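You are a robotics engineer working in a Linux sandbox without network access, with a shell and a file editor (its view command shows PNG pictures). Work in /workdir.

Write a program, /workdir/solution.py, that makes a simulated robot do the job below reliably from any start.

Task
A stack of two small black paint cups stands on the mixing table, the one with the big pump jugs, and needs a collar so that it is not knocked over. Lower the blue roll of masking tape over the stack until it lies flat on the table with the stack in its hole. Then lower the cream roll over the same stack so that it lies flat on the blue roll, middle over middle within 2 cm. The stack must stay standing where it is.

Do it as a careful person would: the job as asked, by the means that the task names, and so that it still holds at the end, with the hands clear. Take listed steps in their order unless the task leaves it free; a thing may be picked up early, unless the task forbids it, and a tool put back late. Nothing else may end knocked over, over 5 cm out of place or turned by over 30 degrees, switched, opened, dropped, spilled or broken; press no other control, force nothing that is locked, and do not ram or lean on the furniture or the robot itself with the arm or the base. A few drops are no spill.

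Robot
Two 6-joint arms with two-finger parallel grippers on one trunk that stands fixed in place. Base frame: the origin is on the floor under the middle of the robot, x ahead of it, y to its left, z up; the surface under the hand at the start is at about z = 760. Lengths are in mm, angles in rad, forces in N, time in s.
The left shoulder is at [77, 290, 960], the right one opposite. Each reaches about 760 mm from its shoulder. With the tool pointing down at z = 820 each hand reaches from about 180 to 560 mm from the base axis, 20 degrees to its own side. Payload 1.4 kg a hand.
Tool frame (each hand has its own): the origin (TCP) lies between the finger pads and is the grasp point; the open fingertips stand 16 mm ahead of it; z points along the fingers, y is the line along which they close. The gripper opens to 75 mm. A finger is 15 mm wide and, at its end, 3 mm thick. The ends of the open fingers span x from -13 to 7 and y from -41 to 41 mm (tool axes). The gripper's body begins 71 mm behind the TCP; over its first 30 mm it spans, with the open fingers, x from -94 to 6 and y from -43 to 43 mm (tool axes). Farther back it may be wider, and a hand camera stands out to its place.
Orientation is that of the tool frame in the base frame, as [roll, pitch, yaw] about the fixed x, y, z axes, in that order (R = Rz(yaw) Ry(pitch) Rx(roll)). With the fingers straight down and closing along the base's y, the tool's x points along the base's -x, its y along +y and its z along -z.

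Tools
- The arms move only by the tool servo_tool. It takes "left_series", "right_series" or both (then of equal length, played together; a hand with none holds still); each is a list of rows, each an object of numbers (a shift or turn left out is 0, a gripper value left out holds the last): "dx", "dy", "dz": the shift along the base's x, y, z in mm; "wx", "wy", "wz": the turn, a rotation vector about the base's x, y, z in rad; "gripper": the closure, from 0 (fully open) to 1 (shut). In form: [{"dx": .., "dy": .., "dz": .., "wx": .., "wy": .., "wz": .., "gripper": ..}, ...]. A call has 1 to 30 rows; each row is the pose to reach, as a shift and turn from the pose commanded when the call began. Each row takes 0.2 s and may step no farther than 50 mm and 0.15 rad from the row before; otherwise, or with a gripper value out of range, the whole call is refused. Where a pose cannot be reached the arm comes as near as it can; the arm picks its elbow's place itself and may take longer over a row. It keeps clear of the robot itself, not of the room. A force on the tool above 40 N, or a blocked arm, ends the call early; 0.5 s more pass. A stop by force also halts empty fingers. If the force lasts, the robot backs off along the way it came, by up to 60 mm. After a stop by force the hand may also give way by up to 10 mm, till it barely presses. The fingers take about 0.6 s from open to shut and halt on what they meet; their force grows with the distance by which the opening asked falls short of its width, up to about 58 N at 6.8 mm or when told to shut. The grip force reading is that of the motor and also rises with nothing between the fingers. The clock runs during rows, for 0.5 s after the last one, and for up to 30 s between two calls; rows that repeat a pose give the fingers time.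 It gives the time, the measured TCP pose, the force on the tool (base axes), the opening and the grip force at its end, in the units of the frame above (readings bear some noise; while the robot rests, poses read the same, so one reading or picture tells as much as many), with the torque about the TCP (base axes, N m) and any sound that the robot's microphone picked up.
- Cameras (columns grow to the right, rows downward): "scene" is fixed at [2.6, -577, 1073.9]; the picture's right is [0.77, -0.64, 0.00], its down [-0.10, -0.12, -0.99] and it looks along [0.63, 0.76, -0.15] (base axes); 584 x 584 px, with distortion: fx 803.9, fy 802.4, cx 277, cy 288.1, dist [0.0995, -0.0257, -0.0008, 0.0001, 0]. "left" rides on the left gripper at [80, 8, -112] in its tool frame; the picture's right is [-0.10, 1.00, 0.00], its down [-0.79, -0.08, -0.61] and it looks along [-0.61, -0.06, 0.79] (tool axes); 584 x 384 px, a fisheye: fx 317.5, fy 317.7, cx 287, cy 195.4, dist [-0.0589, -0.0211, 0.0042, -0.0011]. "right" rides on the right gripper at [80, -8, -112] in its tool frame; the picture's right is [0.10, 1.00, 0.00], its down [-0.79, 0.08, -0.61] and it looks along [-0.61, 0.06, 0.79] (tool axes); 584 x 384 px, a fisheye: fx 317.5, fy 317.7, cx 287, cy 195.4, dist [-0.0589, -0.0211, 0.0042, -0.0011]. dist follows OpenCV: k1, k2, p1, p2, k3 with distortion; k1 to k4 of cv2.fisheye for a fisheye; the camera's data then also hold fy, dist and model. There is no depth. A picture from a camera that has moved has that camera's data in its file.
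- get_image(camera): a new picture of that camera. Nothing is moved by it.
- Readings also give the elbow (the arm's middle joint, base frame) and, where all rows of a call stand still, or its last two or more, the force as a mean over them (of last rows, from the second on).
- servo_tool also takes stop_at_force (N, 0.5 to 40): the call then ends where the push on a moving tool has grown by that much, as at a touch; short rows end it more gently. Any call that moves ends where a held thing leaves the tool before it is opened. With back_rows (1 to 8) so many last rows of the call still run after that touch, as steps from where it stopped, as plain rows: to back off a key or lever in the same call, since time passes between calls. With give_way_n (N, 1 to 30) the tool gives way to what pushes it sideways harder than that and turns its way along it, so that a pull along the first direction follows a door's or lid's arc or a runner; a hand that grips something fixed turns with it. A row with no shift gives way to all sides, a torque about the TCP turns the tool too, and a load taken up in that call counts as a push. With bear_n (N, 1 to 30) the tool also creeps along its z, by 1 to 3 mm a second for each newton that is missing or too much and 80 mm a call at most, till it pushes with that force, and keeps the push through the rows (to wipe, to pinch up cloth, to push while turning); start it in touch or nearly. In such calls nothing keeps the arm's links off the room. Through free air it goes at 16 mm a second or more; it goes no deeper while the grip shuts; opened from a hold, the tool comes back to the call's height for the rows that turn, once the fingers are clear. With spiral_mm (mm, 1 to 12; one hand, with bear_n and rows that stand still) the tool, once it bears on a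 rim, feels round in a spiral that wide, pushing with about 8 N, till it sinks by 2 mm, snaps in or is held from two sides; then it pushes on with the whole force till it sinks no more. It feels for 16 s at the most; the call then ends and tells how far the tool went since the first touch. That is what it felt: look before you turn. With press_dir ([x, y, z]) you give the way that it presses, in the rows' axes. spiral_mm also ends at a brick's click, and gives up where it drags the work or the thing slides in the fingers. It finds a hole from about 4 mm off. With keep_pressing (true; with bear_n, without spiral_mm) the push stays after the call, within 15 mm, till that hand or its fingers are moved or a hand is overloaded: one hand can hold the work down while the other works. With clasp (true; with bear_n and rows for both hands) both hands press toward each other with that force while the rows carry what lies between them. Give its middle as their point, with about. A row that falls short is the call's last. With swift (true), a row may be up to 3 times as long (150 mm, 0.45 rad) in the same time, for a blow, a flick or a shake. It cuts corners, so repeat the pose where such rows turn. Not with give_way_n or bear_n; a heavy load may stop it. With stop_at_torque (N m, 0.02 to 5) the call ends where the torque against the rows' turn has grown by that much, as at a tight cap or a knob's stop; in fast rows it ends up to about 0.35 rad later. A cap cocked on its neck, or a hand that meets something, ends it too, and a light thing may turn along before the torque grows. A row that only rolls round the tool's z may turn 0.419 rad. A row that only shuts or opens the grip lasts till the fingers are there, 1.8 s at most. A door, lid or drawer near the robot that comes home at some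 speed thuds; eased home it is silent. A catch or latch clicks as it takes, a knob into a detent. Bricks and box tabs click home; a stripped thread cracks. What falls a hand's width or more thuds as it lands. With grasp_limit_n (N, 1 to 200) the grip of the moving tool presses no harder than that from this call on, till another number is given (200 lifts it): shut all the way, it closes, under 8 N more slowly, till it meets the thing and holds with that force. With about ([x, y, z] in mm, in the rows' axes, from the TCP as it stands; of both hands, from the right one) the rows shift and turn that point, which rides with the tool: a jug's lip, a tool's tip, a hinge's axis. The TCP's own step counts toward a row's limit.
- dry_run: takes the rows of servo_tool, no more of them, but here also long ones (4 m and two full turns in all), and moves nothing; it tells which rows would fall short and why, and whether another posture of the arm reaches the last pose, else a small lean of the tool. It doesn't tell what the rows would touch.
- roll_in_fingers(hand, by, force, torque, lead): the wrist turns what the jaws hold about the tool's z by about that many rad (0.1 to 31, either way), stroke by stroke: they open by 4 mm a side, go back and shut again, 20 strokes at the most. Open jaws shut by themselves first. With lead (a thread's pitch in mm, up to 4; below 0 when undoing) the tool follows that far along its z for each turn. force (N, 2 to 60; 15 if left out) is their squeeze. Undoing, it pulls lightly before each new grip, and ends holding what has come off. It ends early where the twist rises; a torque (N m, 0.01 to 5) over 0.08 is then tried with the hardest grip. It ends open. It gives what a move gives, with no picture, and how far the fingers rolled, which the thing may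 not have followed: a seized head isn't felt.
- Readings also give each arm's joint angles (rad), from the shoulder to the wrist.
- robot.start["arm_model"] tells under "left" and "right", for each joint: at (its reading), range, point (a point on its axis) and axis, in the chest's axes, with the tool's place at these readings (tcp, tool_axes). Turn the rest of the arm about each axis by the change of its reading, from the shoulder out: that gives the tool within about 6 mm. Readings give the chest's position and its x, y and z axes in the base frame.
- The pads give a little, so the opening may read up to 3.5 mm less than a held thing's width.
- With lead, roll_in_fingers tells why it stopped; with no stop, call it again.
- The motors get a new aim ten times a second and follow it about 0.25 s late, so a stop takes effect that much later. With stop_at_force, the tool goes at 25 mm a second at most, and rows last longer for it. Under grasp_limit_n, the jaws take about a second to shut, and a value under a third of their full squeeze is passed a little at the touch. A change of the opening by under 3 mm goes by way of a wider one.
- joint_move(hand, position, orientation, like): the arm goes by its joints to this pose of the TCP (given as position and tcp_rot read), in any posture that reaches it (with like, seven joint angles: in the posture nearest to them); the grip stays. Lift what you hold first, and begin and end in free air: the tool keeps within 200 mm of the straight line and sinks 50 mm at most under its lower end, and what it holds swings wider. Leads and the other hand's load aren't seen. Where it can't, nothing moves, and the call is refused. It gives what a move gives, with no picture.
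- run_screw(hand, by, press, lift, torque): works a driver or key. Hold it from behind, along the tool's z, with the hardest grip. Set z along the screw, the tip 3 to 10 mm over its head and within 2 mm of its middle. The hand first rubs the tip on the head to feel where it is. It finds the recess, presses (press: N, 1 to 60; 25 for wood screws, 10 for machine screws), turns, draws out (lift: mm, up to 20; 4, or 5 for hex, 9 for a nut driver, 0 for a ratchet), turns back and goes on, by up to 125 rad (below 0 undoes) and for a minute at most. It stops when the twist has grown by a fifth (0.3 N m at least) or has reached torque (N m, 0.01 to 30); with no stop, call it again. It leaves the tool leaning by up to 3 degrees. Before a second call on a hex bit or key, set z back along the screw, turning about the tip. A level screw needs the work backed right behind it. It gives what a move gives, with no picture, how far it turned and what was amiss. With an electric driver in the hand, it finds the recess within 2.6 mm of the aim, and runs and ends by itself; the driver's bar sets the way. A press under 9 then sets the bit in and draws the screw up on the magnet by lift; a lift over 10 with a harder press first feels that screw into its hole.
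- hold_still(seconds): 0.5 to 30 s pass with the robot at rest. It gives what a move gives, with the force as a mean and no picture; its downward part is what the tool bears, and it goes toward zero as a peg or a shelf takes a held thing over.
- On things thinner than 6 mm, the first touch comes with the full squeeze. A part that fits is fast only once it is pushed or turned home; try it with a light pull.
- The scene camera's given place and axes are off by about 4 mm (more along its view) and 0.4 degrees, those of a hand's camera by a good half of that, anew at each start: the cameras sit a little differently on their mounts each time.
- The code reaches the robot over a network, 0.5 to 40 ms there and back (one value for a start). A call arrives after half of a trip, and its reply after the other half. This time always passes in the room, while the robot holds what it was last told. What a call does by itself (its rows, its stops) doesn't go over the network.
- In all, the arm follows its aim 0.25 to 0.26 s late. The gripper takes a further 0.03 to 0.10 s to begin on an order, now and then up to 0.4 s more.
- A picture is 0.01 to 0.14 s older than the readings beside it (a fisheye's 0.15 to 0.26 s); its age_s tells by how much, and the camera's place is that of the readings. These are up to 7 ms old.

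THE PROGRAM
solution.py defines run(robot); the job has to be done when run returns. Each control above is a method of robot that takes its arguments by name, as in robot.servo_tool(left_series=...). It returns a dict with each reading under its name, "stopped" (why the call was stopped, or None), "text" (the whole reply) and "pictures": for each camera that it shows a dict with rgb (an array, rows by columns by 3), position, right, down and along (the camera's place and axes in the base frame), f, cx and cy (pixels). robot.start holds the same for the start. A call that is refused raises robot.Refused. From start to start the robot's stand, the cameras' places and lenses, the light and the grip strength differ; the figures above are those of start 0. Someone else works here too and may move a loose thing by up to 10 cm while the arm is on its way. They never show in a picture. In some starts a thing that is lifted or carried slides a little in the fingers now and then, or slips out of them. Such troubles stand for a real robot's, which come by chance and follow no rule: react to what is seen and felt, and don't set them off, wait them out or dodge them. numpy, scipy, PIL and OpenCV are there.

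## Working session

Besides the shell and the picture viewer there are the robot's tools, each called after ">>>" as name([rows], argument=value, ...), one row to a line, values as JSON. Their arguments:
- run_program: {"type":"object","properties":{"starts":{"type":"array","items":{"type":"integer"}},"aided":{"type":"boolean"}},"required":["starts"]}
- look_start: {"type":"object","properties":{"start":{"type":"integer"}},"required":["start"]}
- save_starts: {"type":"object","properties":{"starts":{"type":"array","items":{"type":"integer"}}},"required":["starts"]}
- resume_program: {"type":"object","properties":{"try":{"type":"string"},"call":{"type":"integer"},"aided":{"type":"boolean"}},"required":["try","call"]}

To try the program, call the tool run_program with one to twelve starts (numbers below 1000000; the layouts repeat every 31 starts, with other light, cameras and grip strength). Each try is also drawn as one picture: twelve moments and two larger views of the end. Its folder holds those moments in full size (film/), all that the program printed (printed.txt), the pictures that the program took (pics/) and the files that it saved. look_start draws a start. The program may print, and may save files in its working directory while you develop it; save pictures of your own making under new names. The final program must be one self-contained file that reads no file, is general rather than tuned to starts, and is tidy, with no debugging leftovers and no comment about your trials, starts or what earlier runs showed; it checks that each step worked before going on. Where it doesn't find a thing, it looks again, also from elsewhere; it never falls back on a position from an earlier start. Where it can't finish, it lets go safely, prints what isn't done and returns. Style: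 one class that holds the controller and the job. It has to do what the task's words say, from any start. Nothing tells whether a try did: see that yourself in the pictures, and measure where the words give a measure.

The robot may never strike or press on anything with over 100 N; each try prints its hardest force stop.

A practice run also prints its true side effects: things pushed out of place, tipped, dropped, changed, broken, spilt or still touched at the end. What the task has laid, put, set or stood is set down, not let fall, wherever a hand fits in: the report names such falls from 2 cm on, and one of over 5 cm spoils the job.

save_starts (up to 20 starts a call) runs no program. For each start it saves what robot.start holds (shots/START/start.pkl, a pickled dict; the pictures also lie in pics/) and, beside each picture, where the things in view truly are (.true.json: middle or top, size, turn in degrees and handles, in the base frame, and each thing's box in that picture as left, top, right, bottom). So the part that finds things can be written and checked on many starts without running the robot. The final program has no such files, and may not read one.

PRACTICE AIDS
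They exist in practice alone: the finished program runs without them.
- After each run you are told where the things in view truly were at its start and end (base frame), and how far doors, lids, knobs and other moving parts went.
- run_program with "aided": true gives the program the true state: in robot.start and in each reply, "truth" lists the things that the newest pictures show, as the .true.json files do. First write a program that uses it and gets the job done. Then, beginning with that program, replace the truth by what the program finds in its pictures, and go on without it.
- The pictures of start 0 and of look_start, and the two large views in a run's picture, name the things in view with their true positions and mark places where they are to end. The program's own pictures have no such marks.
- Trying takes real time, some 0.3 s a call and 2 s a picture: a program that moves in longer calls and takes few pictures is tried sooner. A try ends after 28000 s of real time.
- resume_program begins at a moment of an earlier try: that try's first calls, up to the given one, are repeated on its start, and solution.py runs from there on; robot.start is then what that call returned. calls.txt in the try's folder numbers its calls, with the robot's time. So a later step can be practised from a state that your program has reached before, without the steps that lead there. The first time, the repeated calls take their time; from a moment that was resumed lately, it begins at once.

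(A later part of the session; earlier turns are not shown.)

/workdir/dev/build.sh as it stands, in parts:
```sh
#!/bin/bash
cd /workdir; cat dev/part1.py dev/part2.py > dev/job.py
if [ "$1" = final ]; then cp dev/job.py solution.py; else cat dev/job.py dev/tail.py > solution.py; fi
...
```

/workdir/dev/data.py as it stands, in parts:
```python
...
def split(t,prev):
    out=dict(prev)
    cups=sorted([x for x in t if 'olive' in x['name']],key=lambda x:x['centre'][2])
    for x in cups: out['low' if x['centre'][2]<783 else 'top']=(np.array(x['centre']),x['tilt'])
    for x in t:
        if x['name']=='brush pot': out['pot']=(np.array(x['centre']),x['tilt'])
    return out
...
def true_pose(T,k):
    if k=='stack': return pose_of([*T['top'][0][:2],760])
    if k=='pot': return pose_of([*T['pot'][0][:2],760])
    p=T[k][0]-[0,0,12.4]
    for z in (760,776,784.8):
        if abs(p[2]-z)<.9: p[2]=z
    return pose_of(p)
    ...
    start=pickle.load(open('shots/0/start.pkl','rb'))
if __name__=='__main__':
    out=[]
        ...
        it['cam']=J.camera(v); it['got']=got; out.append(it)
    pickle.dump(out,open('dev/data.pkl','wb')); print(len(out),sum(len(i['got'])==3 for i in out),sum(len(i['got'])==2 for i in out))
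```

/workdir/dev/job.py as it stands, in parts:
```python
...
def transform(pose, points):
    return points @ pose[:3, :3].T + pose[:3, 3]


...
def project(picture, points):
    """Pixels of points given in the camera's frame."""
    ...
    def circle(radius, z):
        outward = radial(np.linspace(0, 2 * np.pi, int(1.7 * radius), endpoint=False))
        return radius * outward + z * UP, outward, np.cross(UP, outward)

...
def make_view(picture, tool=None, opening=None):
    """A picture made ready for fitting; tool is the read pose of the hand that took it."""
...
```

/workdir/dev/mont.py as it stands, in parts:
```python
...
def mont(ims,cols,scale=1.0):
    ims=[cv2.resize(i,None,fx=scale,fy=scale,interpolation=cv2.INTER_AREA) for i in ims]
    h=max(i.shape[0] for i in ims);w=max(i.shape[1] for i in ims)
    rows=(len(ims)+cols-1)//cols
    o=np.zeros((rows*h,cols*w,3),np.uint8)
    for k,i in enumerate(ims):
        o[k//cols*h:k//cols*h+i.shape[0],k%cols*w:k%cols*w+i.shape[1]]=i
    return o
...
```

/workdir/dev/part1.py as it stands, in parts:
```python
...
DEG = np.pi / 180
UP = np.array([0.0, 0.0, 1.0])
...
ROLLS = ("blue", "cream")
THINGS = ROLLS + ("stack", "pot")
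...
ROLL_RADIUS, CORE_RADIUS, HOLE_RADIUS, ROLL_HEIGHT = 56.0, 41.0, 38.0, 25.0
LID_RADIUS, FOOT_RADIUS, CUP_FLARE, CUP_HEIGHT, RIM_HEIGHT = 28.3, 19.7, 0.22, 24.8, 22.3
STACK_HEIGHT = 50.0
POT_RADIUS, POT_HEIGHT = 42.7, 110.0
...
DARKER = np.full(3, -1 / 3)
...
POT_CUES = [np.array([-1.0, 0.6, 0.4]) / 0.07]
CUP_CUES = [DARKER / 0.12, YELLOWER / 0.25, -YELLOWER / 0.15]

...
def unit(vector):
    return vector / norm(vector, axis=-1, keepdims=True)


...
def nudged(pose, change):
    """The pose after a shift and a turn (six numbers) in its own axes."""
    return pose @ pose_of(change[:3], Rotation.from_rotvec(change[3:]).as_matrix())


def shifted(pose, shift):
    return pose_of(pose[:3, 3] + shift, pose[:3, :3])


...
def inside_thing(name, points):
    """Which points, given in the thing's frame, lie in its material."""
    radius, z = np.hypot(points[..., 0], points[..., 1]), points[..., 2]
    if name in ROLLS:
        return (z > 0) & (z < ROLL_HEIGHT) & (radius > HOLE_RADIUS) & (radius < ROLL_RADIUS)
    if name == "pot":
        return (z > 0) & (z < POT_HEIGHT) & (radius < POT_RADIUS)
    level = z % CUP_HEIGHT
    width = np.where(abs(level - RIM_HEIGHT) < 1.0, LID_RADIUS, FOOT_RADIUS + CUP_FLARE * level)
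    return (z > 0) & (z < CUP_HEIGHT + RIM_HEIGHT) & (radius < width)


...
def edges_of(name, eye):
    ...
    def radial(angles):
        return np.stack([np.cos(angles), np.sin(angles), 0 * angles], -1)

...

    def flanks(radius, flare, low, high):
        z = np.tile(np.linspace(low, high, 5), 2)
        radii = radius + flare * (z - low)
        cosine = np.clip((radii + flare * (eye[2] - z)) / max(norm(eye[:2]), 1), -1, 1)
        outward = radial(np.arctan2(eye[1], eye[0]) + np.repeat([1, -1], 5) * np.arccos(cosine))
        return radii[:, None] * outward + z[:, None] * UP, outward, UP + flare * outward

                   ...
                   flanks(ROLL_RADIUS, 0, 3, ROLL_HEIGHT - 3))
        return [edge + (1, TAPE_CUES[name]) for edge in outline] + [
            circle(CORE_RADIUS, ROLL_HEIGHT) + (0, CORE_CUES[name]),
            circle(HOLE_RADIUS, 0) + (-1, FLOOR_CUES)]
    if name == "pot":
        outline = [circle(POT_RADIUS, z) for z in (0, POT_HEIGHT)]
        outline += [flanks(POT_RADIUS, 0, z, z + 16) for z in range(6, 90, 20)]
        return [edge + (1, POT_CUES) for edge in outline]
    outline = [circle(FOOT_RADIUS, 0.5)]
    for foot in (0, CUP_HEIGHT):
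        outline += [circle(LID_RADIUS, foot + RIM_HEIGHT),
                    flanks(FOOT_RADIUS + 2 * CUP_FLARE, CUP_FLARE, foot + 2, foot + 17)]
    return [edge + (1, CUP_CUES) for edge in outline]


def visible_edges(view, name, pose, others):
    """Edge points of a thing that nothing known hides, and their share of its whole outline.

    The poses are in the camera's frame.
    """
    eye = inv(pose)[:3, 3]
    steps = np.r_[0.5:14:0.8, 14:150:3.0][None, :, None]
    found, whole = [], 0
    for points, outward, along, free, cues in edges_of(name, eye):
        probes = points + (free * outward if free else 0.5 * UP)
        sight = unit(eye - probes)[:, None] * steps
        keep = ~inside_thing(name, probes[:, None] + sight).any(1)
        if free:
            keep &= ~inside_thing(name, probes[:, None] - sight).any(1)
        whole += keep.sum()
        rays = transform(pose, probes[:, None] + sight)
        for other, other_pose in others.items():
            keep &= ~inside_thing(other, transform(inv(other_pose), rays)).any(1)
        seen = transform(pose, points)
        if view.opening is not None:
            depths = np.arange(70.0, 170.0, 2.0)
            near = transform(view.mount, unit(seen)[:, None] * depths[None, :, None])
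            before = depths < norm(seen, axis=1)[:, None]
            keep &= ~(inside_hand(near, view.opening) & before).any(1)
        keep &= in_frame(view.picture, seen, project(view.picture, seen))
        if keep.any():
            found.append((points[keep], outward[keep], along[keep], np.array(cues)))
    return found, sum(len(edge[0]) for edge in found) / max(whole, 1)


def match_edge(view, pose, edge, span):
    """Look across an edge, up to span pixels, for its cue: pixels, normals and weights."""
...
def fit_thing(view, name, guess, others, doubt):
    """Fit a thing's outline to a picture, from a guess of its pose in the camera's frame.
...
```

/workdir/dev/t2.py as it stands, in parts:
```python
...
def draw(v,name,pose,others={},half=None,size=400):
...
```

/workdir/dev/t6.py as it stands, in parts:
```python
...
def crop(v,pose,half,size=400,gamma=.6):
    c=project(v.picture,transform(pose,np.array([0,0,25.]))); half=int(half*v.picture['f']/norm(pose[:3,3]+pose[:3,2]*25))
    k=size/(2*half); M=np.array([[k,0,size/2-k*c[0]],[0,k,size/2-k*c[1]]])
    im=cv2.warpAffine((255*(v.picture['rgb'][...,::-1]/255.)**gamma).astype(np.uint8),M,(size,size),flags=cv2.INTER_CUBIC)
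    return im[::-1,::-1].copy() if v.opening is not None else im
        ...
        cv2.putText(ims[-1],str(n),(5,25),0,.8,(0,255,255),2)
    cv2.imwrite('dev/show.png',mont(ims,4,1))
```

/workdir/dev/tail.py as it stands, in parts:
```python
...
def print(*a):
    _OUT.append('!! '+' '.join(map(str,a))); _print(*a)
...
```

View /workdir/start0/pics/000_scene.png

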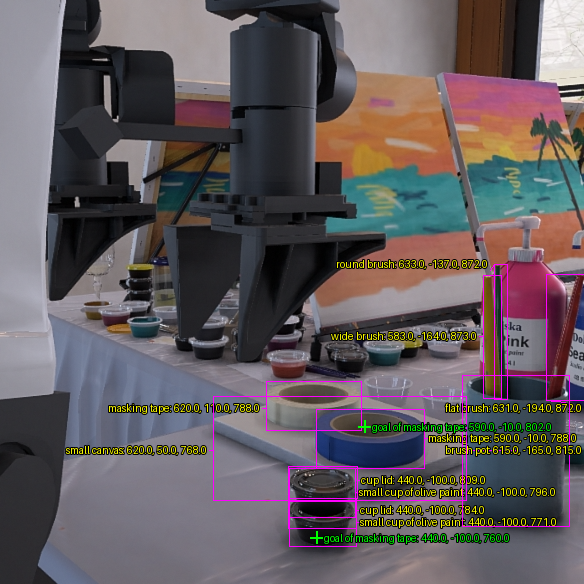

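View /workdir/start0/pics/000_right.png

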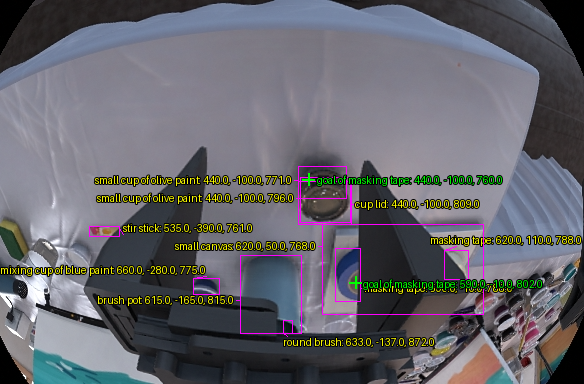

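```bash
cd /workdir && cat > dev/t7.py <<'E'
import sys; sys.path.insert(0,'dev')
from t6 import *
D=pickle.load(open('dev/data.pkl','rb'))
from data import true_pose
def vw(it):
    v=make_view(it['picture'],it['anchor'],it['opening']); v.name=it['camera']; return v
if __name__=='__main__':
    print(' '.join(i['tag']+':'+''.join(k[0] for k in i['got']) for i in D[120:]))
    tags=sys.argv[1].split(','); ims=[]
    for t in tags:
        it=[i for i in D if i['tag']==t][0]; v=vw(it)
        ims.append(crop(v,inv(it['cam'])@true_pose(it['T'],'stack'),int(sys.argv[2]) if len(sys.argv)>2 else 55))
        cv2.putText(ims[-1],t,(5,25),0,.8,(0,255,255),2)
    cv2.imwrite('dev/show.png',mont(ims,4,1))
E
python3 dev/t7.py s0s,s1r,s2l,070.20r,070.30r,070.36r,070.49r,070.53l,070.52s,070.84l,070.95l,070.100r
```

```text
062.2s:bc 062.3l:bcs 062.4r:bs 062.6r:bc 062.8r:bc 062.13r:bc 062.16r:bc 062.19r:bc 062.22r:bc 062.24r:bs 062.26r:bcs 062.28r:b 062.33r:b 062.38r:b 062.41r:b 062.44r:b 062.49r:bs 070.2s:bs 070.3l:bs 070.4r:bs 070.6r:bc 070.8r:bc 070.10r:bc 070.12r:bc 070.14r:bc 070.18r:b 070.20r:bs 070.22r:bs 070.24r:bc 070.26r:b 070.28r:bc 070.30r:bcs 070.32r:bc 070.34r:bc 070.36r:bs 070.38r:b 070.40r:bs 070.42r:bs 070.49r:bcs 070.52s:b 070.53l:bcs 070.54r:b 070.56l:bcs 070.58l:bc 070.60l:bc 070.62l:b 070.64l:b 070.68l:bc 070.70l:bc 070.72l:bc 070.74l:bc 070.76l:bc 070.78l:bc 070.80l:bc 070.82l:bc 070.84l:bc 070.86l:bc 070.88l:c 070.95l:c 070.98s:bc 070.99l:c 070.100r:c 071.2s:bcs 071.3l:s 071.4r:bs 071.6r:bc 071.8r:bc 071.10r:bc 071.12r:bc 071.14r:bc 071.18r:bc 071.20r:bcs 071.22r:bs 071.24r:b 071.26r:b 071.28r:bc 071.30r:b 071.32r:b 071.34r:b 071.36r:bs 071.38r:b 071.40r:bs 071.42r:bs 071.49r:bc 071.52s:bc 071.53l:b 071.54r:bc 071.56r:bc 071.58r:bc 072.2s:bc 072.3l:bcs 072.4r:bs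 072.6r:bc 072.8r:bc 072.10r:bc 072.12r:bc 072.14r:bc 072.18r:bc 072.20r:bs 072.22r:bc 072.24r:b 072.26r:b 072.28r:b 072.30r:bc 072.36r:b 072.38r:b 072.40r:b 072.42r:b 072.44r:b 072.51r:bc 072.54s:c 072.55l:bc 072.56r:bc 072.58l:c 072.60l:c 072.62l:c 072.64l: 072.66l: 072.70l:c 072.72l:bc 072.74l:bc 072.76l:bc 072.78l:bc 072.80l:bc 072.82l:bc 072.84l:bc 072.86l:bc 072.88l:bc 072.95l:cs 072.98s: 072.99l:bc 072.100r:bc 073.2s:bcs 073.3l:bs 073.4r:bs 073.6l:bcs 073.8l:bcs 073.10l:bcs 073.12l:bs 073.14l:bs 073.16l:bcs 073.20l:bcs 073.22l:bs 073.24l:b 073.26l:b 073.28l:b 073.30l:b 073.32l:b 073.34l:b 073.36l:b 073.38l:b 073.40l:b 073.42l:b 073.44l:b 073.51l:bs 073.54s:bc 073.55l:c 073.56r:bc 073.58l:bc 073.61r:b 073.64l:bc 073.66s:bc 073.67l:bc 073.68r:bc 073.70l:bc 073.73r:b 073.76l:bc 073.78s:bc 073.79l:b 073.80r:bc 073.82l:bc 073.85r:b 073.88r:bc 073.90r:bc 073.92r:bc 074.2s:bcs 074.3l:s 074.4r:bcs 074.6r:bc 074.8r:bc 074.10r:bc 074.12r:bc 074.14r:bc 074.16r:bc 074.20r:bc 074.22r:bs 074.24r:bs 074.26r:b 074.28r:bc 074.30r:b 074.32r:bc 074.34r:bc 074.36r:b 074.38r:bs 074.40r:b 074.42r:bs 074.44r:bs 074.51r:bc 074.54s:bc 074.55l:bs 074.56r:bc 074.58r:bc 074.60r:bc 075.2s:bcs 075.3l:bcs 075.4r:bs
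```

View /workdir/dev/show.png

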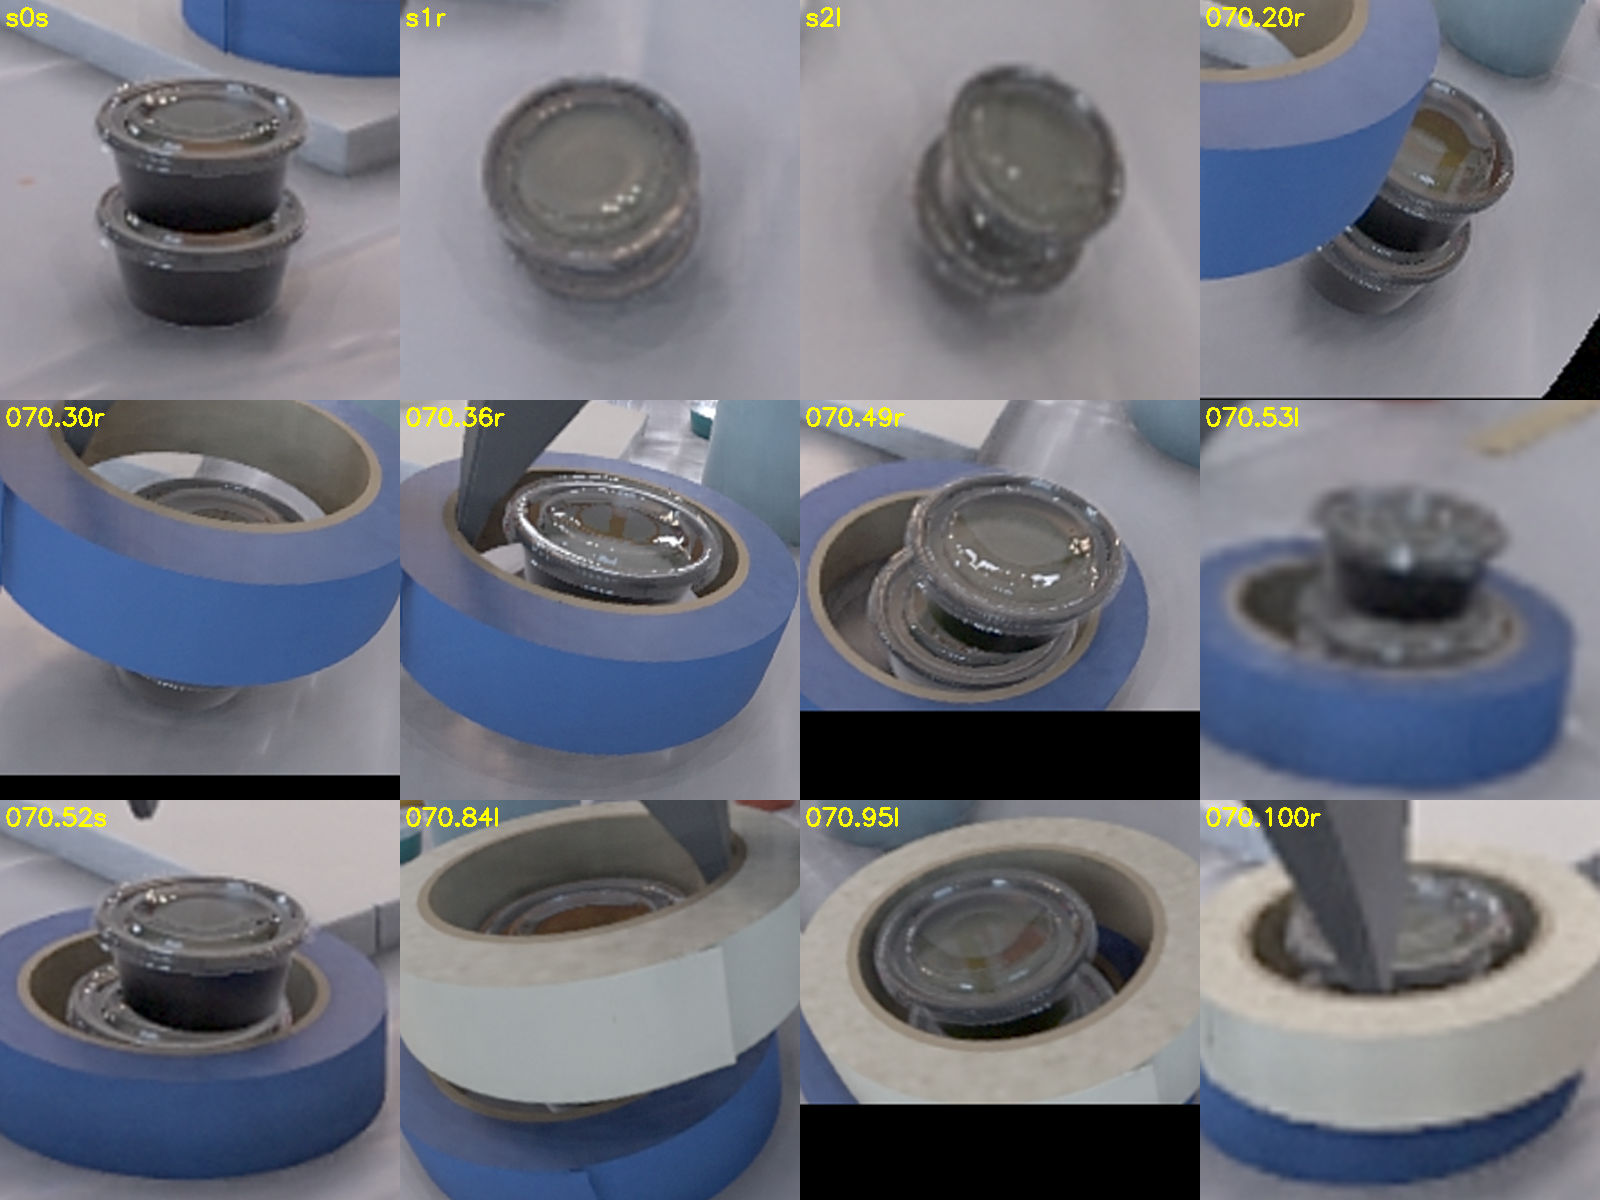

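```bash
cd /workdir && cat dev/kin.py && python3 - <<'E'
import pickle,numpy as np
np.set_printoptions(precision=2,suppress=True,linewidth=200)
for s in range(0,40,2):
    d=pickle.load(open(f'shots/{s}/start.pkl','rb')); p=d['pictures']['scene']
    print(s,np.round(p['position']),np.array(p['along']),round(p['f']),p['rgb'].shape[:2],round(d['pictures']['left']['f']),d['left_position'],d['chest position'])
E
```

```text
import pickle,numpy as np
from scipy.spatial.transform import Rotation as Rot
from scipy.optimize import least_squares
def fk(m,q,chest=np.array([0,0,960.])):
    R=np.array(m['tool_axes']).T; p=np.array(m['tcp'],float)
    for i in range(6,-1,-1):
        a=np.array(m['axis'][i]); 
        if not a.any(): continue
        D=Rot.from_rotvec(a/np.linalg.norm(a)*(q[i]-m['at'][i])).as_matrix()
        c=np.array(m['point'][i]); p=c+D@(p-c); R=D@R
    return p+chest,R
def tool(head,tilt):
    return Rot.from_euler('ZY',[np.radians(head),-np.radians(tilt)]).as_matrix()@np.diag([-1.,1,-1])
def ik(m,p,R):
    idx=[0,1,3,4,5,6]; rg=np.array(m['range'])[idx]
    def f(x):
        q=np.zeros(7); q[idx]=x; pp,RR=fk(m,q)
        return np.r_[pp-p,200*Rot.from_matrix(RR@R.T).as_rotvec()]
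    r=least_squares(f,np.array(m['at'])[idx],bounds=(rg[:,0],rg[:,1]))
    return r.x,np.linalg.norm(r.fun)
if __name__=='__main__':
    np.set_printoptions(precision=2,suppress=True)
    m=pickle.load(open('shots/0/start.pkl','rb'))['arm_model']
    for name,c,z in (('blue far',(590,-10),801),('blue',(540,-60),801),('cream far',(620,110),801),('stack',(390,-150),785),('stack',(440,-100),785),('stack hi',(390,-150),900),('blue+70',(660,-10),801)):
        for tilt in (15,25,35):
            for off in (0,-20):
                az=np.degrees(np.arctan2(c[1]-300,c[0]-60))
                h=az+off
                p=np.array([c[0]-47*np.sin(np.radians(h)),c[1]+47*np.cos(np.radians(h)),z])
                q,e=ik(m['left'],p,tool(h,tilt))
                print(name,tilt,off,round(h),q,round(e,1))
0 [   3. -577. 1074.] [ 0.63  0.76 -0.15] 804 (584, 584) 318 [303.1, 141.1, 965.2] [-0.0, -0.1, 959.9]
2 [1317. -442. 1280.] [-0.84  0.41 -0.35] 804 (584, 584) 318 [300.2, 144.9, 1010.0] [-0.0, -0.1, 960.1]
4 [ 124. -681. 1129.] [ 0.31  0.92 -0.24] 782 (584, 584) 318 [309.7, 123.1, 965.6] [-0.0, -0.1, 959.9]
6 [1150.  -59. 1124.] [-0.95  0.12 -0.3 ] 804 (584, 584) 318 [255.5, 93.5, 1001.6] [-0.0, 0.0, 960.0]
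8 [1093.  105. 1133.] [-0.94 -0.11 -0.33] 804 (584, 584) 318 [295.2, 157.2, 1014.3] [0.0, 0.1, 960.0]
10 [1074.   71. 1172.] [-0.91 -0.14 -0.38] 770 (584, 584) 318 [264.1, 68.4, 996.8] [0.2, 0.1, 959.9]
12 [1327.  505. 1353.] [-0.79 -0.45 -0.41] 804 (584, 584) 318 [307.2, 131.6, 965.2] [0.0, -0.1, 960.1]
14 [1112.   13. 1067.] [-0.97 -0.04 -0.22] 804 (584, 584) 318 [302.8, 138.3, 964.7] [-0.0, 0.1, 959.9]
16 [1071.   -5. 1215.] [-0.9  -0.02 -0.44] 772 (584, 584) 318 [315.7, 106.1, 966.2] [0.1, 0.1, 960.0]
18 [ 220. -657. 1156.] [ 0.24  0.93 -0.27] 761 (584, 584) 318 [312.8, 113.3, 966.2] [-0.1, 0.1, 959.9]
20 [ -94.  983. 1160.] [ 0.41 -0.89 -0.19] 804 (584, 584) 318 [295.1, 154.2, 1012.6] [-0.0, -0.0, 960.0]
22 [ 825.  609. 1116.] [-0.54 -0.8  -0.27] 804 (584, 584) 318 [300.6, 142.6, 1013.3] [-0.0, -0.0, 960.2]
24 [  16.  639. 1077.] [ 0.54 -0.82 -0.18] 804 (584, 584) 318 [303.7, 141.3, 990.4] [-0.0, 0.1, 960.1]
26 [1050.  218. 1196.] [-0.86 -0.29 -0.41] 770 (584, 584) 318 [257.9, 85.9, 995.6] [-0.1, 0.0, 960.0]
28 [1104.  -71. 1107.] [-0.95  0.13 -0.28] 804 (584, 584) 318 [346.3, 186.5, 965.7] [-0.1, 0.1, 959.8]
30 [1050. -264. 1114.] [-0.88  0.39 -0.28] 804 (584, 584) 318 [257.3, 92.0, 1007.5] [-0.1, 0.3, 960.0]
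32 [1090.  -77. 1144.] [-0.94  0.06 -0.34] 793 (584, 584) 318 [304.4, 130.1, 965.5] [-0.1, -0.1, 960.1]
34 [1132. -148. 1152.] [-0.92  0.19 -0.34] 804 (584, 584) 318 [314.2, 115.2, 965.6] [-0.1, 0.1, 960.1]
36 [1073.  -21. 1214.] [-0.9   0.02 -0.44] 779 (584, 584) 318 [259.1, 82.4, 1003.6] [0.0, -0.0, 960.0]
38 [1042. -173. 1242.] [-0.85  0.21 -0.48] 804 (584, 584) 318 [320.4, 100.7, 965.8] [-0.1, 0.0, 959.9]
```

```bash
cd /workdir && cat > dev/t8.py <<'E'
import sys; sys.path.insert(0,'dev')
from t7 import *
ims=[]
for t in sys.argv[1].split(','):
    it=[i for i in D if i['tag']==t][0]; v=vw(it); pose=inv(it['cam'])@true_pose(it['T'],'stack')
    half=int(40*v.picture['f']/norm(pose[:3,3]+pose[:3,2]*35)); size=530; k=size/(2*half)
    c=project(v.picture,transform(pose,np.array([0,0,35.]))); M=np.array([[k,0,size/2-k*c[0]],[0,k,size/2-k*c[1]]])
    im=cv2.warpAffine((255*(v.picture['rgb'][...,::-1]/255.)**.6).astype(np.uint8),M,(size,size),flags=cv2.INTER_CUBIC)
    a=np.linspace(0,2*np.pi,50)
    for r,z,col in ((29,48,(0,255,0)),(27,43,(0,0,255)),(20,25,(255,255,0)),(29,23,(255,0,255))):
        for u in project(v.picture,transform(pose,np.c_[r*np.cos(a),r*np.sin(a),z+0*a])): cv2.circle(im,tuple(np.round(M@np.r_[u,1]).astype(int)),2,col,-1)
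    ims.append(im[::-1,::-1].copy() if v.opening is not None else im); cv2.putText(ims[-1],t,(5,25),0,.8,(0,255,255),2)
cv2.imwrite('dev/show.png',mont(ims,3,1))
E
python3 dev/t8.py 070.2s,071.2s,070.40r,071.40r,071.49r,073.51l
```

```text
(no output)
```

View /workdir/dev/show.png

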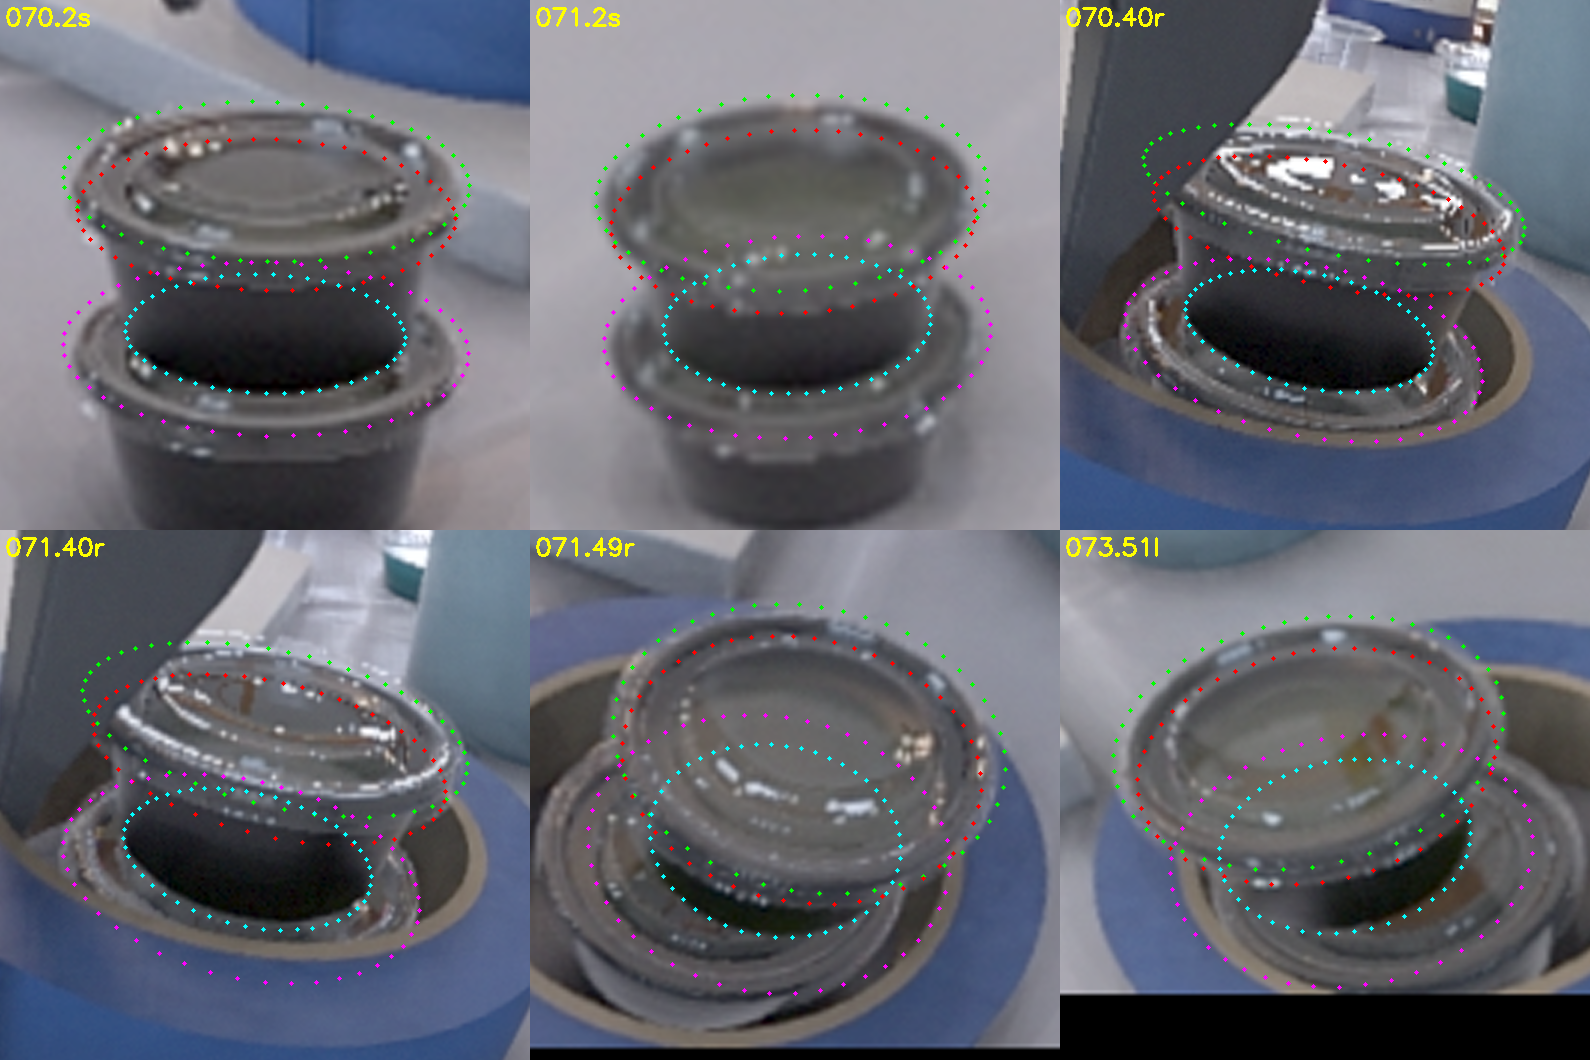

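```bash
cd /workdir && cp dev/part1.py dev/part1_v2.py && cp dev/part2.py dev/part2_v2.py && python3 - <<'E'
s=open('dev/part1.py').read()
s=s.replace('''LID_RADIUS, FOOT_RADIUS, CUP_FLARE, CUP_HEIGHT, RIM_HEIGHT = 28.3, 19.7, 0.22, 24.8, 22.3
''','''FOOT_RADIUS, CUP_FLARE, CUP_HEIGHT = 19.7, 0.22, 24.8
LID_RADIUS, RIM_HEIGHT, SKIRT_RADIUS, SKIRT_HEIGHT = 28.0, 22.3, 26.0, 18.0
''')
s=s.replace('''    return (z > 0) & (z < CUP_HEIGHT + RIM_HEIGHT) & (radius < width)
''','''    lowest = CUP_HEIGHT if name == "top cup" else 0
    return (z > lowest) & (z < CUP_HEIGHT + RIM_HEIGHT) & (radius < width)
''')
s=s.replace('''    def flanks(radius''','''    def near_arc(radius, z, half_angle):
        angles = np.linspace(-half_angle, half_angle, int(half_angle * radius / 1.8))
        outward = radial(np.arctan2(eye[1], eye[0]) + angles)
        return radius * outward + z * UP, outward, np.cross(UP, outward)

    def flanks(radius''')
a=s.index("    outline = [circle(FOOT_RADIUS, 0.5)]"); b=s.index("def visible_edges")
s=s[:a]+'''    edges = [near_arc(FOOT_RADIUS, CUP_HEIGHT, 75 * DEG) + (0, BLACK_CUES),
             near_arc(SKIRT_RADIUS, CUP_HEIGHT + SKIRT_HEIGHT, 40 * DEG) + (0, SKIRT_CUES)]
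    for foot in (0, CUP_HEIGHT) if name == "stack" else (CUP_HEIGHT,):
        edges += [circle(LID_RADIUS, foot + RIM_HEIGHT) + (1, CUP_CUES),
                  flanks(FOOT_RADIUS + 2 * CUP_FLARE, CUP_FLARE, foot + 2, foot + 17) + (1, CUP_CUES)]
    return edges


'''+s[b:]
s=s.replace('''        probes = points + (free * outward if free else 0.5 * UP)
''','''        probes = points + (free * outward if free else 0.5 * (UP + outward))
''')
s=s.replace('''CUP_CUES =''','''BLACK_CUES = [DARKER / 0.25]
SKIRT_CUES = [-DARKER / 0.2]
CUP_CUES =''')
open('dev/part1.py','w').write(s)
E
cat > dev/t9.py <<'E'
import sys; sys.path.insert(0,'dev')
from t7 import *
import collections
np.set_printoptions(precision=2,suppress=True,linewidth=200)
rng=np.random.default_rng(0)
def collared(it): return norm(it['T']['blue'][0][:2]-it['T']['top'][0][:2])<20 and 'blue' not in it['holder']
def others(it,but):
    return {k:inv(it['cam'])@true_pose(it['T'],k) for k in THINGS if k!=but}
if __name__=='__main__':
  R=collections.defaultdict(list); RES=collections.defaultdict(list); ims=[]
  for it in D:
    if not set(it['got'])&set(ROLLS): continue
    v=vw(it); P=inv(it['cam'])@true_pose(it['T'],'stack'); sh='top cup' if collared(it) else 'stack'
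    oth=others(it,'stack')
    if len(sys.argv)>1 and sys.argv[1]=='cup': sh='top cup'
    f=fit_thing(v,sh,nudged(P,np.r_[rng.normal(size=2)*2,0,0,0,0]),oth,np.array([5,5,3,1.5*DEG,1.5*DEG]))
    if not f: continue
    c=transform(P,np.array([0,0,37.])); e=transform(f.pose,np.array([0,0,37.]))-c; r=unit(c); h=unit(np.cross(P[:3,2],r)); u=np.cross(r,h)
    key=(sh,'near' if norm(c)<260 else 'far', 'full' if f.share>.8 else 'half' if f.share>.5 else 'part')
    R[key].append([e@h,e@u,e@r,f.support]); it['f']=f
    if f.share>.5 and (f.support<.55 or abs(e@h)>3) and len(ims)<16 and rng.random()<.6:
        ims.append(draw(v,sh,f.pose,oth)); cv2.putText(ims[-1],f"{it['tag']} {f.support:.2f} {e@h:.1f}",(5,25),0,.8,(0,255,255),2)
  for k in sorted(R):
    a=np.array(R[k]); print(k,len(a),'med',np.median(a,0),'p10',np.percentile(a,10,0),'p90',np.percentile(a,90,0))
  if ims: cv2.imwrite('dev/show.png',mont(ims,4,1))
E
time python3 dev/t9.py
```

```text
('stack', 'far', 'full') 105 med [-0.04 -0.39  2.11  0.73] p10 [-1.45 -1.74 -1.11  0.6 ] p90 [0.76 0.4  5.48 0.87]
('stack', 'far', 'half') 9 med [-0.71 -0.38 -0.99  0.48] p10 [-1.53 -1.02 -2.1   0.35] p90 [ 1.62 -0.17  1.54  0.78]
('stack', 'far', 'part') 1 med [ 0.31 -1.14  0.53  0.73] p10 [ 0.31 -1.14  0.53  0.73] p90 [ 0.31 -1.14  0.53  0.73]
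('stack', 'near', 'full') 8 med [-0.43  0.07  3.04  0.88] p10 [-0.77 -0.14  0.63  0.69] p90 [0.05 0.17 3.47 0.9 ]
('stack', 'near', 'half') 19 med [-0.04 -0.13  2.11  0.78] p10 [-0.61 -0.81  0.58  0.66] p90 [0.78 1.09 4.33 0.9 ]
('stack', 'near', 'part') 46 med [-0.08 -0.48  0.99  0.81] p10 [-0.92 -1.08 -1.61  0.58] p90 [0.77 0.42 3.8  0.92]
('top cup', 'far', 'full') 21 med [0.17 0.02 3.29 0.73] p10 [-1.64 -0.33  1.02  0.52] p90 [1.5  0.44 6.17 0.88]
('top cup', 'far', 'half') 12 med [-0.06  0.44  1.46  0.71] p10 [-3.79 -0.92 -0.57  0.5 ] p90 [2.56 4.41 3.44 0.92]
('top cup', 'far', 'part') 7 med [0.85 0.87 0.2  0.8 ] p10 [-2.61  0.33 -1.89  0.56] p90 [2.34 1.98 2.29 0.92]
('top cup', 'near', 'full') 14 med [ 0.21 -0.57  4.19  0.72] p10 [-0.35 -1.01  3.41  0.59] p90 [ 0.99 -0.01  5.41  0.87]
('top cup', 'near', 'half') 2 med [-0.75 -0.83  3.77  0.7 ] p10 [-1.08 -1.3   3.71  0.54] p90 [-0.43 -0.36  3.83  0.86]
('top cup', 'near', 'part') 10 med [ 0.15 -0.24 -0.2   0.87] p10 [-0.94 -4.46 -2.7   0.43] p90 [1.44 0.59 3.39 1.  ]
real	0m29.405s
user	0m26.301s
sys	0m0.851s
```

View /workdir/dev/show.png

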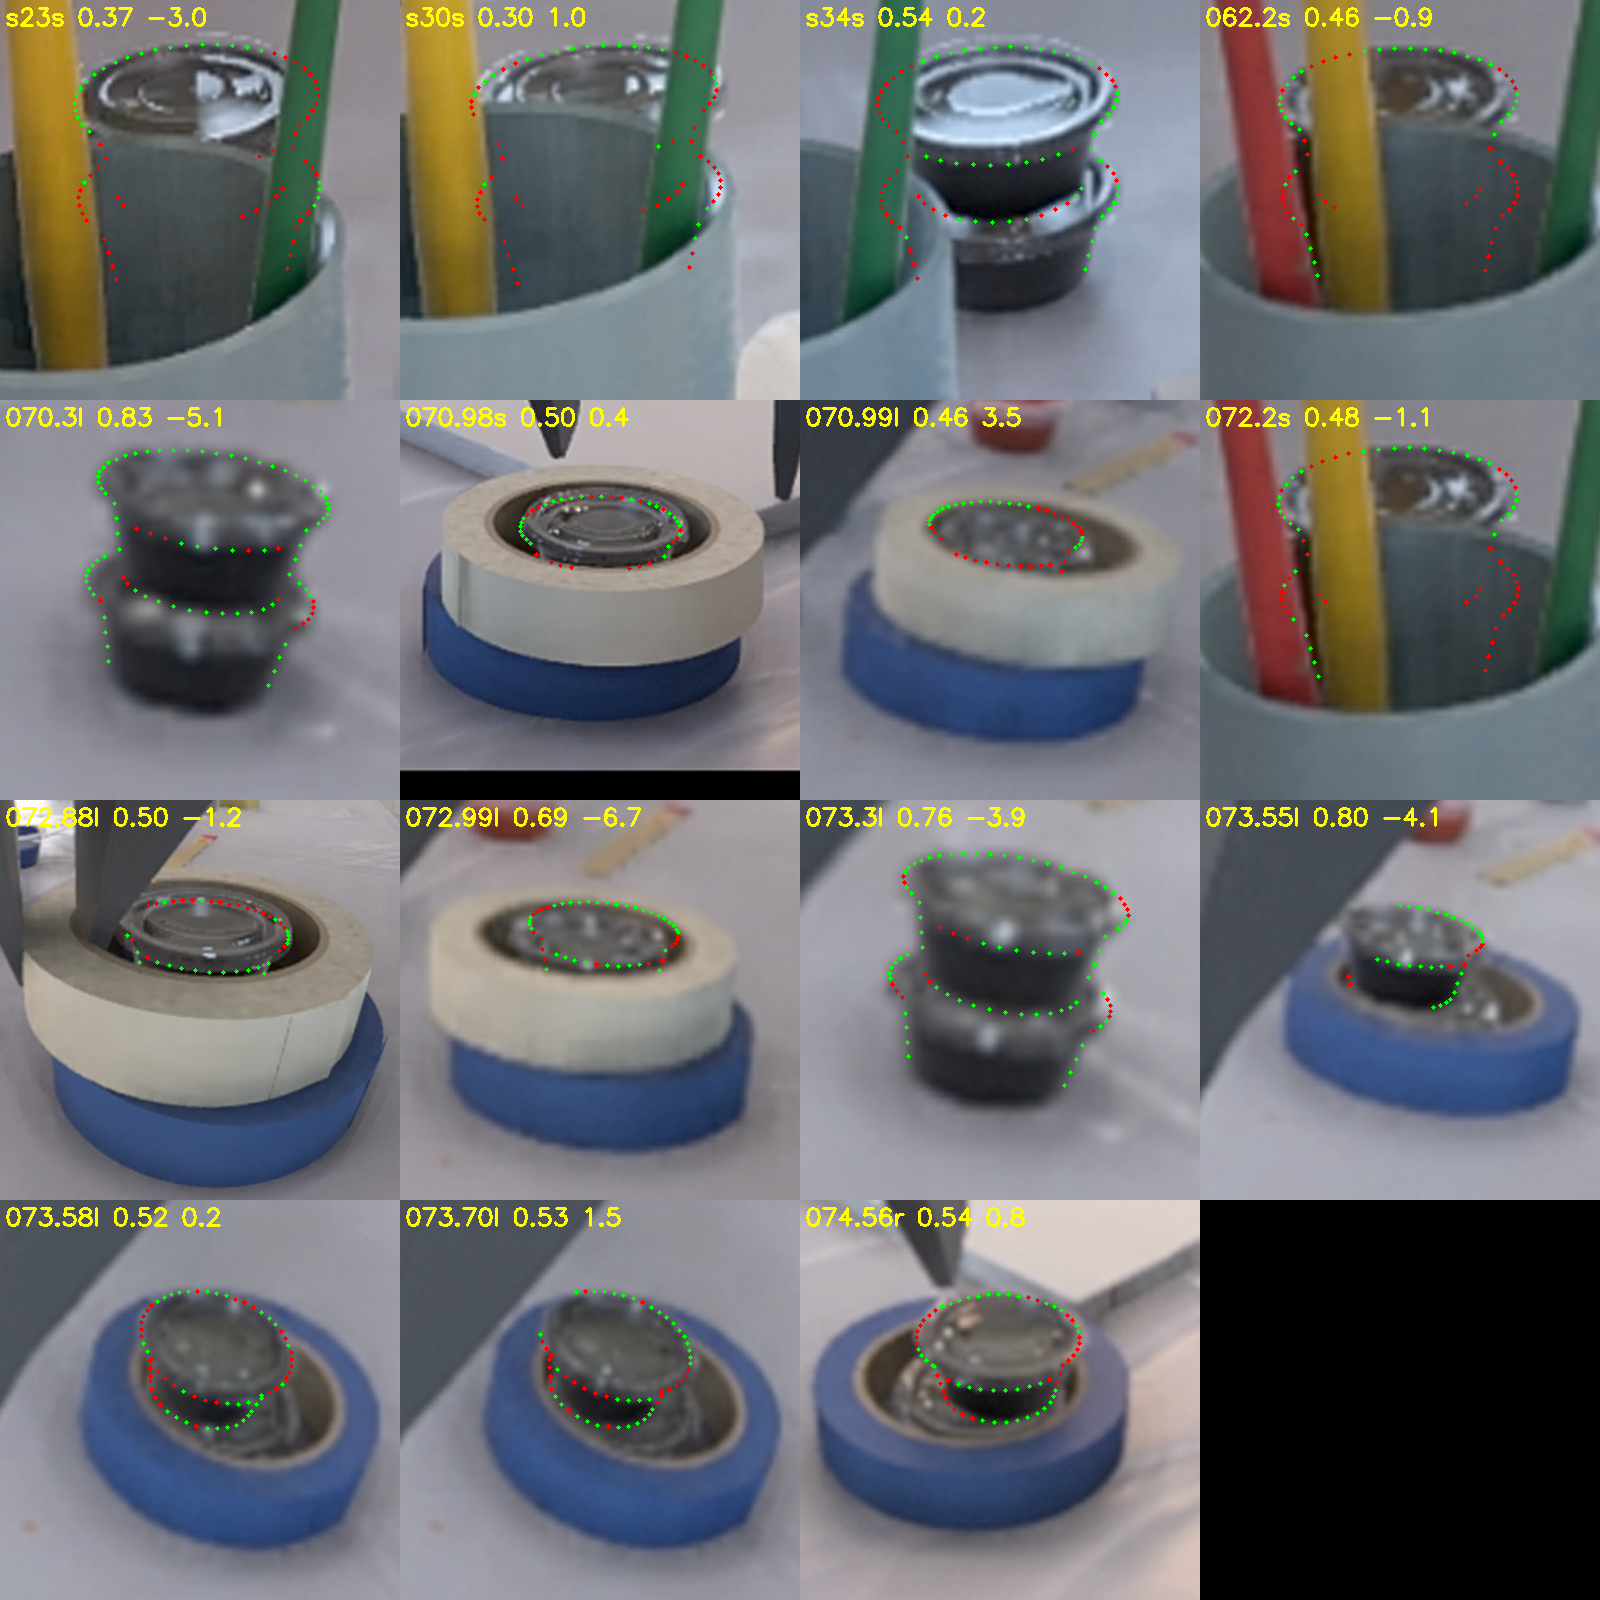

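```bash
cd /workdir && sed -i 's/steps = np.r_\[0.5:14:0.8, 14:150:3.0\]/steps = np.r_[0.5:14:0.8, 14:110:3.0, 110:400:10.0]/' dev/part1.py && cat > dev/t10.py <<'E'
import sys; sys.path.insert(0,'dev')
from t9 import *
RES=collections.defaultdict(list)
for it in D:
    if not set(it['got'])&set(ROLLS) or 'cream' in it['holder']: continue
    if norm(it['T']['cream'][0][:2]-it['T']['top'][0][:2])<25: continue
    v=vw(it); P=inv(it['cam'])@true_pose(it['T'],'stack'); sh='top cup' if collared(it) else 'stack'
    oth=others(it,'stack')
    f=fit_thing(v,sh,P,oth,np.array([4,4,3,.3*DEG,.3*DEG]))
    if not f or f.share<.7 or f.support<.55: continue
    c=transform(P,np.array([0,0,37.])); c2=transform(f.pose,np.array([0,0,37.])); Q=shifted(f.pose,unit(c2)*norm(c)-c2)
    per=v.picture['f']/norm(c); cat=(sh,'scene' if it['camera']=='scene' else 'near' if norm(c)<300 else 'far')
    for e in visible_edges(v,sh,Q,oth)[0]:
        px=project(v.picture,transform(Q,e[0])); t,n,w=match_edge(v,Q,e,max(2,2*per))
        r=((t-px)*n).sum(1)/per; z=e[0][:,2]; eye=unit(inv(Q)[:2,3]); cs=e[1][:,:2]@eye
        nm='%.1f'%z[0] if np.ptp(z)<.01 else 'flank%d'%(z[0]>24)
        for ri,wi,ci,zi in zip(r,w,cs,z):
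            sub=('far' if ci<-.6 else 'near' if ci>.6 else 'side') if nm[0]!='f' else ('lo' if zi%24.8<8 else 'hi')
            RES[(nm,sub)+cat].append((ri,wi))
for k in sorted(RES):
    a=np.array(RES[k]); g=a[:,1]>.25
    if g.sum()>20: print(k,len(a),'hit %.2f'%g.mean(),'med %.2f'%np.median(a[g,0]),'iqr %.2f'%np.subtract(*np.percentile(a[g,0],[75,25])))
E
python3 dev/t10.py
```

```text
('22.3', 'near', 'stack', 'far') 412 hit 0.97 med -0.00 iqr 0.88
('22.3', 'near', 'stack', 'near') 28 hit 1.00 med 0.32 iqr 0.67
('22.3', 'near', 'stack', 'scene') 25 hit 1.00 med 0.41 iqr 0.27
('22.3', 'side', 'stack', 'far') 985 hit 0.94 med -0.48 iqr 0.78
('22.3', 'side', 'stack', 'near') 235 hit 0.89 med -0.51 iqr 0.47
('22.3', 'side', 'stack', 'scene') 747 hit 0.95 med -0.24 iqr 1.43
('24.8', 'near', 'stack', 'far') 562 hit 0.70 med 0.90 iqr 2.93
('24.8', 'near', 'stack', 'near') 160 hit 1.00 med -0.43 iqr 0.40
('24.8', 'near', 'stack', 'scene') 420 hit 1.00 med -0.56 iqr 0.74
('24.8', 'near', 'top cup', 'far') 120 hit 0.99 med -0.67 iqr 0.82
('24.8', 'near', 'top cup', 'near') 90 hit 1.00 med -0.72 iqr 0.43
('24.8', 'near', 'top cup', 'scene') 60 hit 1.00 med -0.61 iqr 0.76
('24.8', 'side', 'stack', 'far') 181 hit 0.40 med -1.09 iqr 2.19
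('24.8', 'side', 'stack', 'near') 64 hit 1.00 med -0.09 iqr 0.34
('24.8', 'side', 'stack', 'scene') 167 hit 0.96 med -0.47 iqr 0.89
('24.8', 'side', 'top cup', 'far') 48 hit 1.00 med -0.80 iqr 1.51
('24.8', 'side', 'top cup', 'near') 36 hit 0.97 med -0.29 iqr 0.75
('24.8', 'side', 'top cup', 'scene') 24 hit 1.00 med -0.19 iqr 1.03
('42.8', 'near', 'stack', 'far') 435 hit 0.79 med 0.39 iqr 2.06
('42.8', 'near', 'stack', 'near') 159 hit 0.94 med -0.25 iqr 0.53
('42.8', 'near', 'stack', 'scene') 420 hit 0.92 med -0.07 iqr 0.47
('42.8', 'near', 'top cup', 'far') 120 hit 0.92 med -0.05 iqr 1.18
('42.8', 'near', 'top cup', 'near') 90 hit 0.94 med 0.29 iqr 0.73
('42.8', 'near', 'top cup', 'scene') 60 hit 1.00 med 0.22 iqr 0.51
('47.1', 'far', 'stack', 'far') 813 hit 1.00 med -0.04 iqr 0.53
('47.1', 'far', 'stack', 'near') 202 hit 1.00 med -0.12 iqr 0.31
('47.1', 'far', 'stack', 'scene') 581 hit 0.98 med 0.05 iqr 0.48
('47.1', 'far', 'top cup', 'far') 154 hit 1.00 med -0.39 iqr 0.57
('47.1', 'far', 'top cup', 'near') 94 hit 1.00 med -0.24 iqr 0.51
('47.1', 'far', 'top cup', 'scene') 83 hit 1.00 med -0.07 iqr 0.44
('47.1', 'near', 'stack', 'scene') 22 hit 1.00 med 0.45 iqr 0.37
('47.1', 'near', 'top cup', 'near') 31 hit 0.84 med -0.01 iqr 1.24
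('47.1', 'side', 'stack', 'far') 1070 hit 0.99 med -0.47 iqr 0.68
('47.1', 'side', 'stack', 'near') 194 hit 0.95 med -0.43 iqr 0.41
('47.1', 'side', 'stack', 'scene') 782 hit 0.89 med -0.27 iqr 1.45
('47.1', 'side', 'top cup', 'far') 201 hit 0.84 med -0.64 iqr 1.31
('47.1', 'side', 'top cup', 'near') 175 hit 0.94 med -0.59 iqr 0.69
('47.1', 'side', 'top cup', 'scene') 118 hit 0.93 med -0.58 iqr 0.80
('flank0', 'hi', 'stack', 'far') 38 hit 1.00 med 0.25 iqr 0.70
('flank0', 'hi', 'stack', 'near') 32 hit 0.94 med -0.27 iqr 1.03
('flank0', 'hi', 'stack', 'scene') 170 hit 0.98 med -0.13 iqr 0.45
('flank0', 'lo', 'stack', 'far') 132 hit 0.98 med -1.22 iqr 1.51
('flank0', 'lo', 'stack', 'near') 31 hit 1.00 med -0.90 iqr 0.52
('flank0', 'lo', 'stack', 'scene') 166 hit 0.99 med -0.75 iqr 0.90
('flank1', 'hi', 'stack', 'far') 24 hit 1.00 med -0.04 iqr 0.47
('flank1', 'hi', 'stack', 'near') 66 hit 0.98 med -0.17 iqr 0.81
('flank1', 'hi', 'stack', 'scene') 168 hit 0.98 med -0.23 iqr 0.37
('flank1', 'hi', 'top cup', 'far') 50 hit 0.82 med -0.07 iqr 1.77
('flank1', 'hi', 'top cup', 'near') 24 hit 0.96 med -0.67 iqr 0.94
('flank1', 'lo', 'top cup', 'far') 46 hit 0.98 med -1.22 iqr 1.51
('flank1', 'lo', 'top cup', 'near') 36 hit 1.00 med -0.22 iqr 0.58
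```

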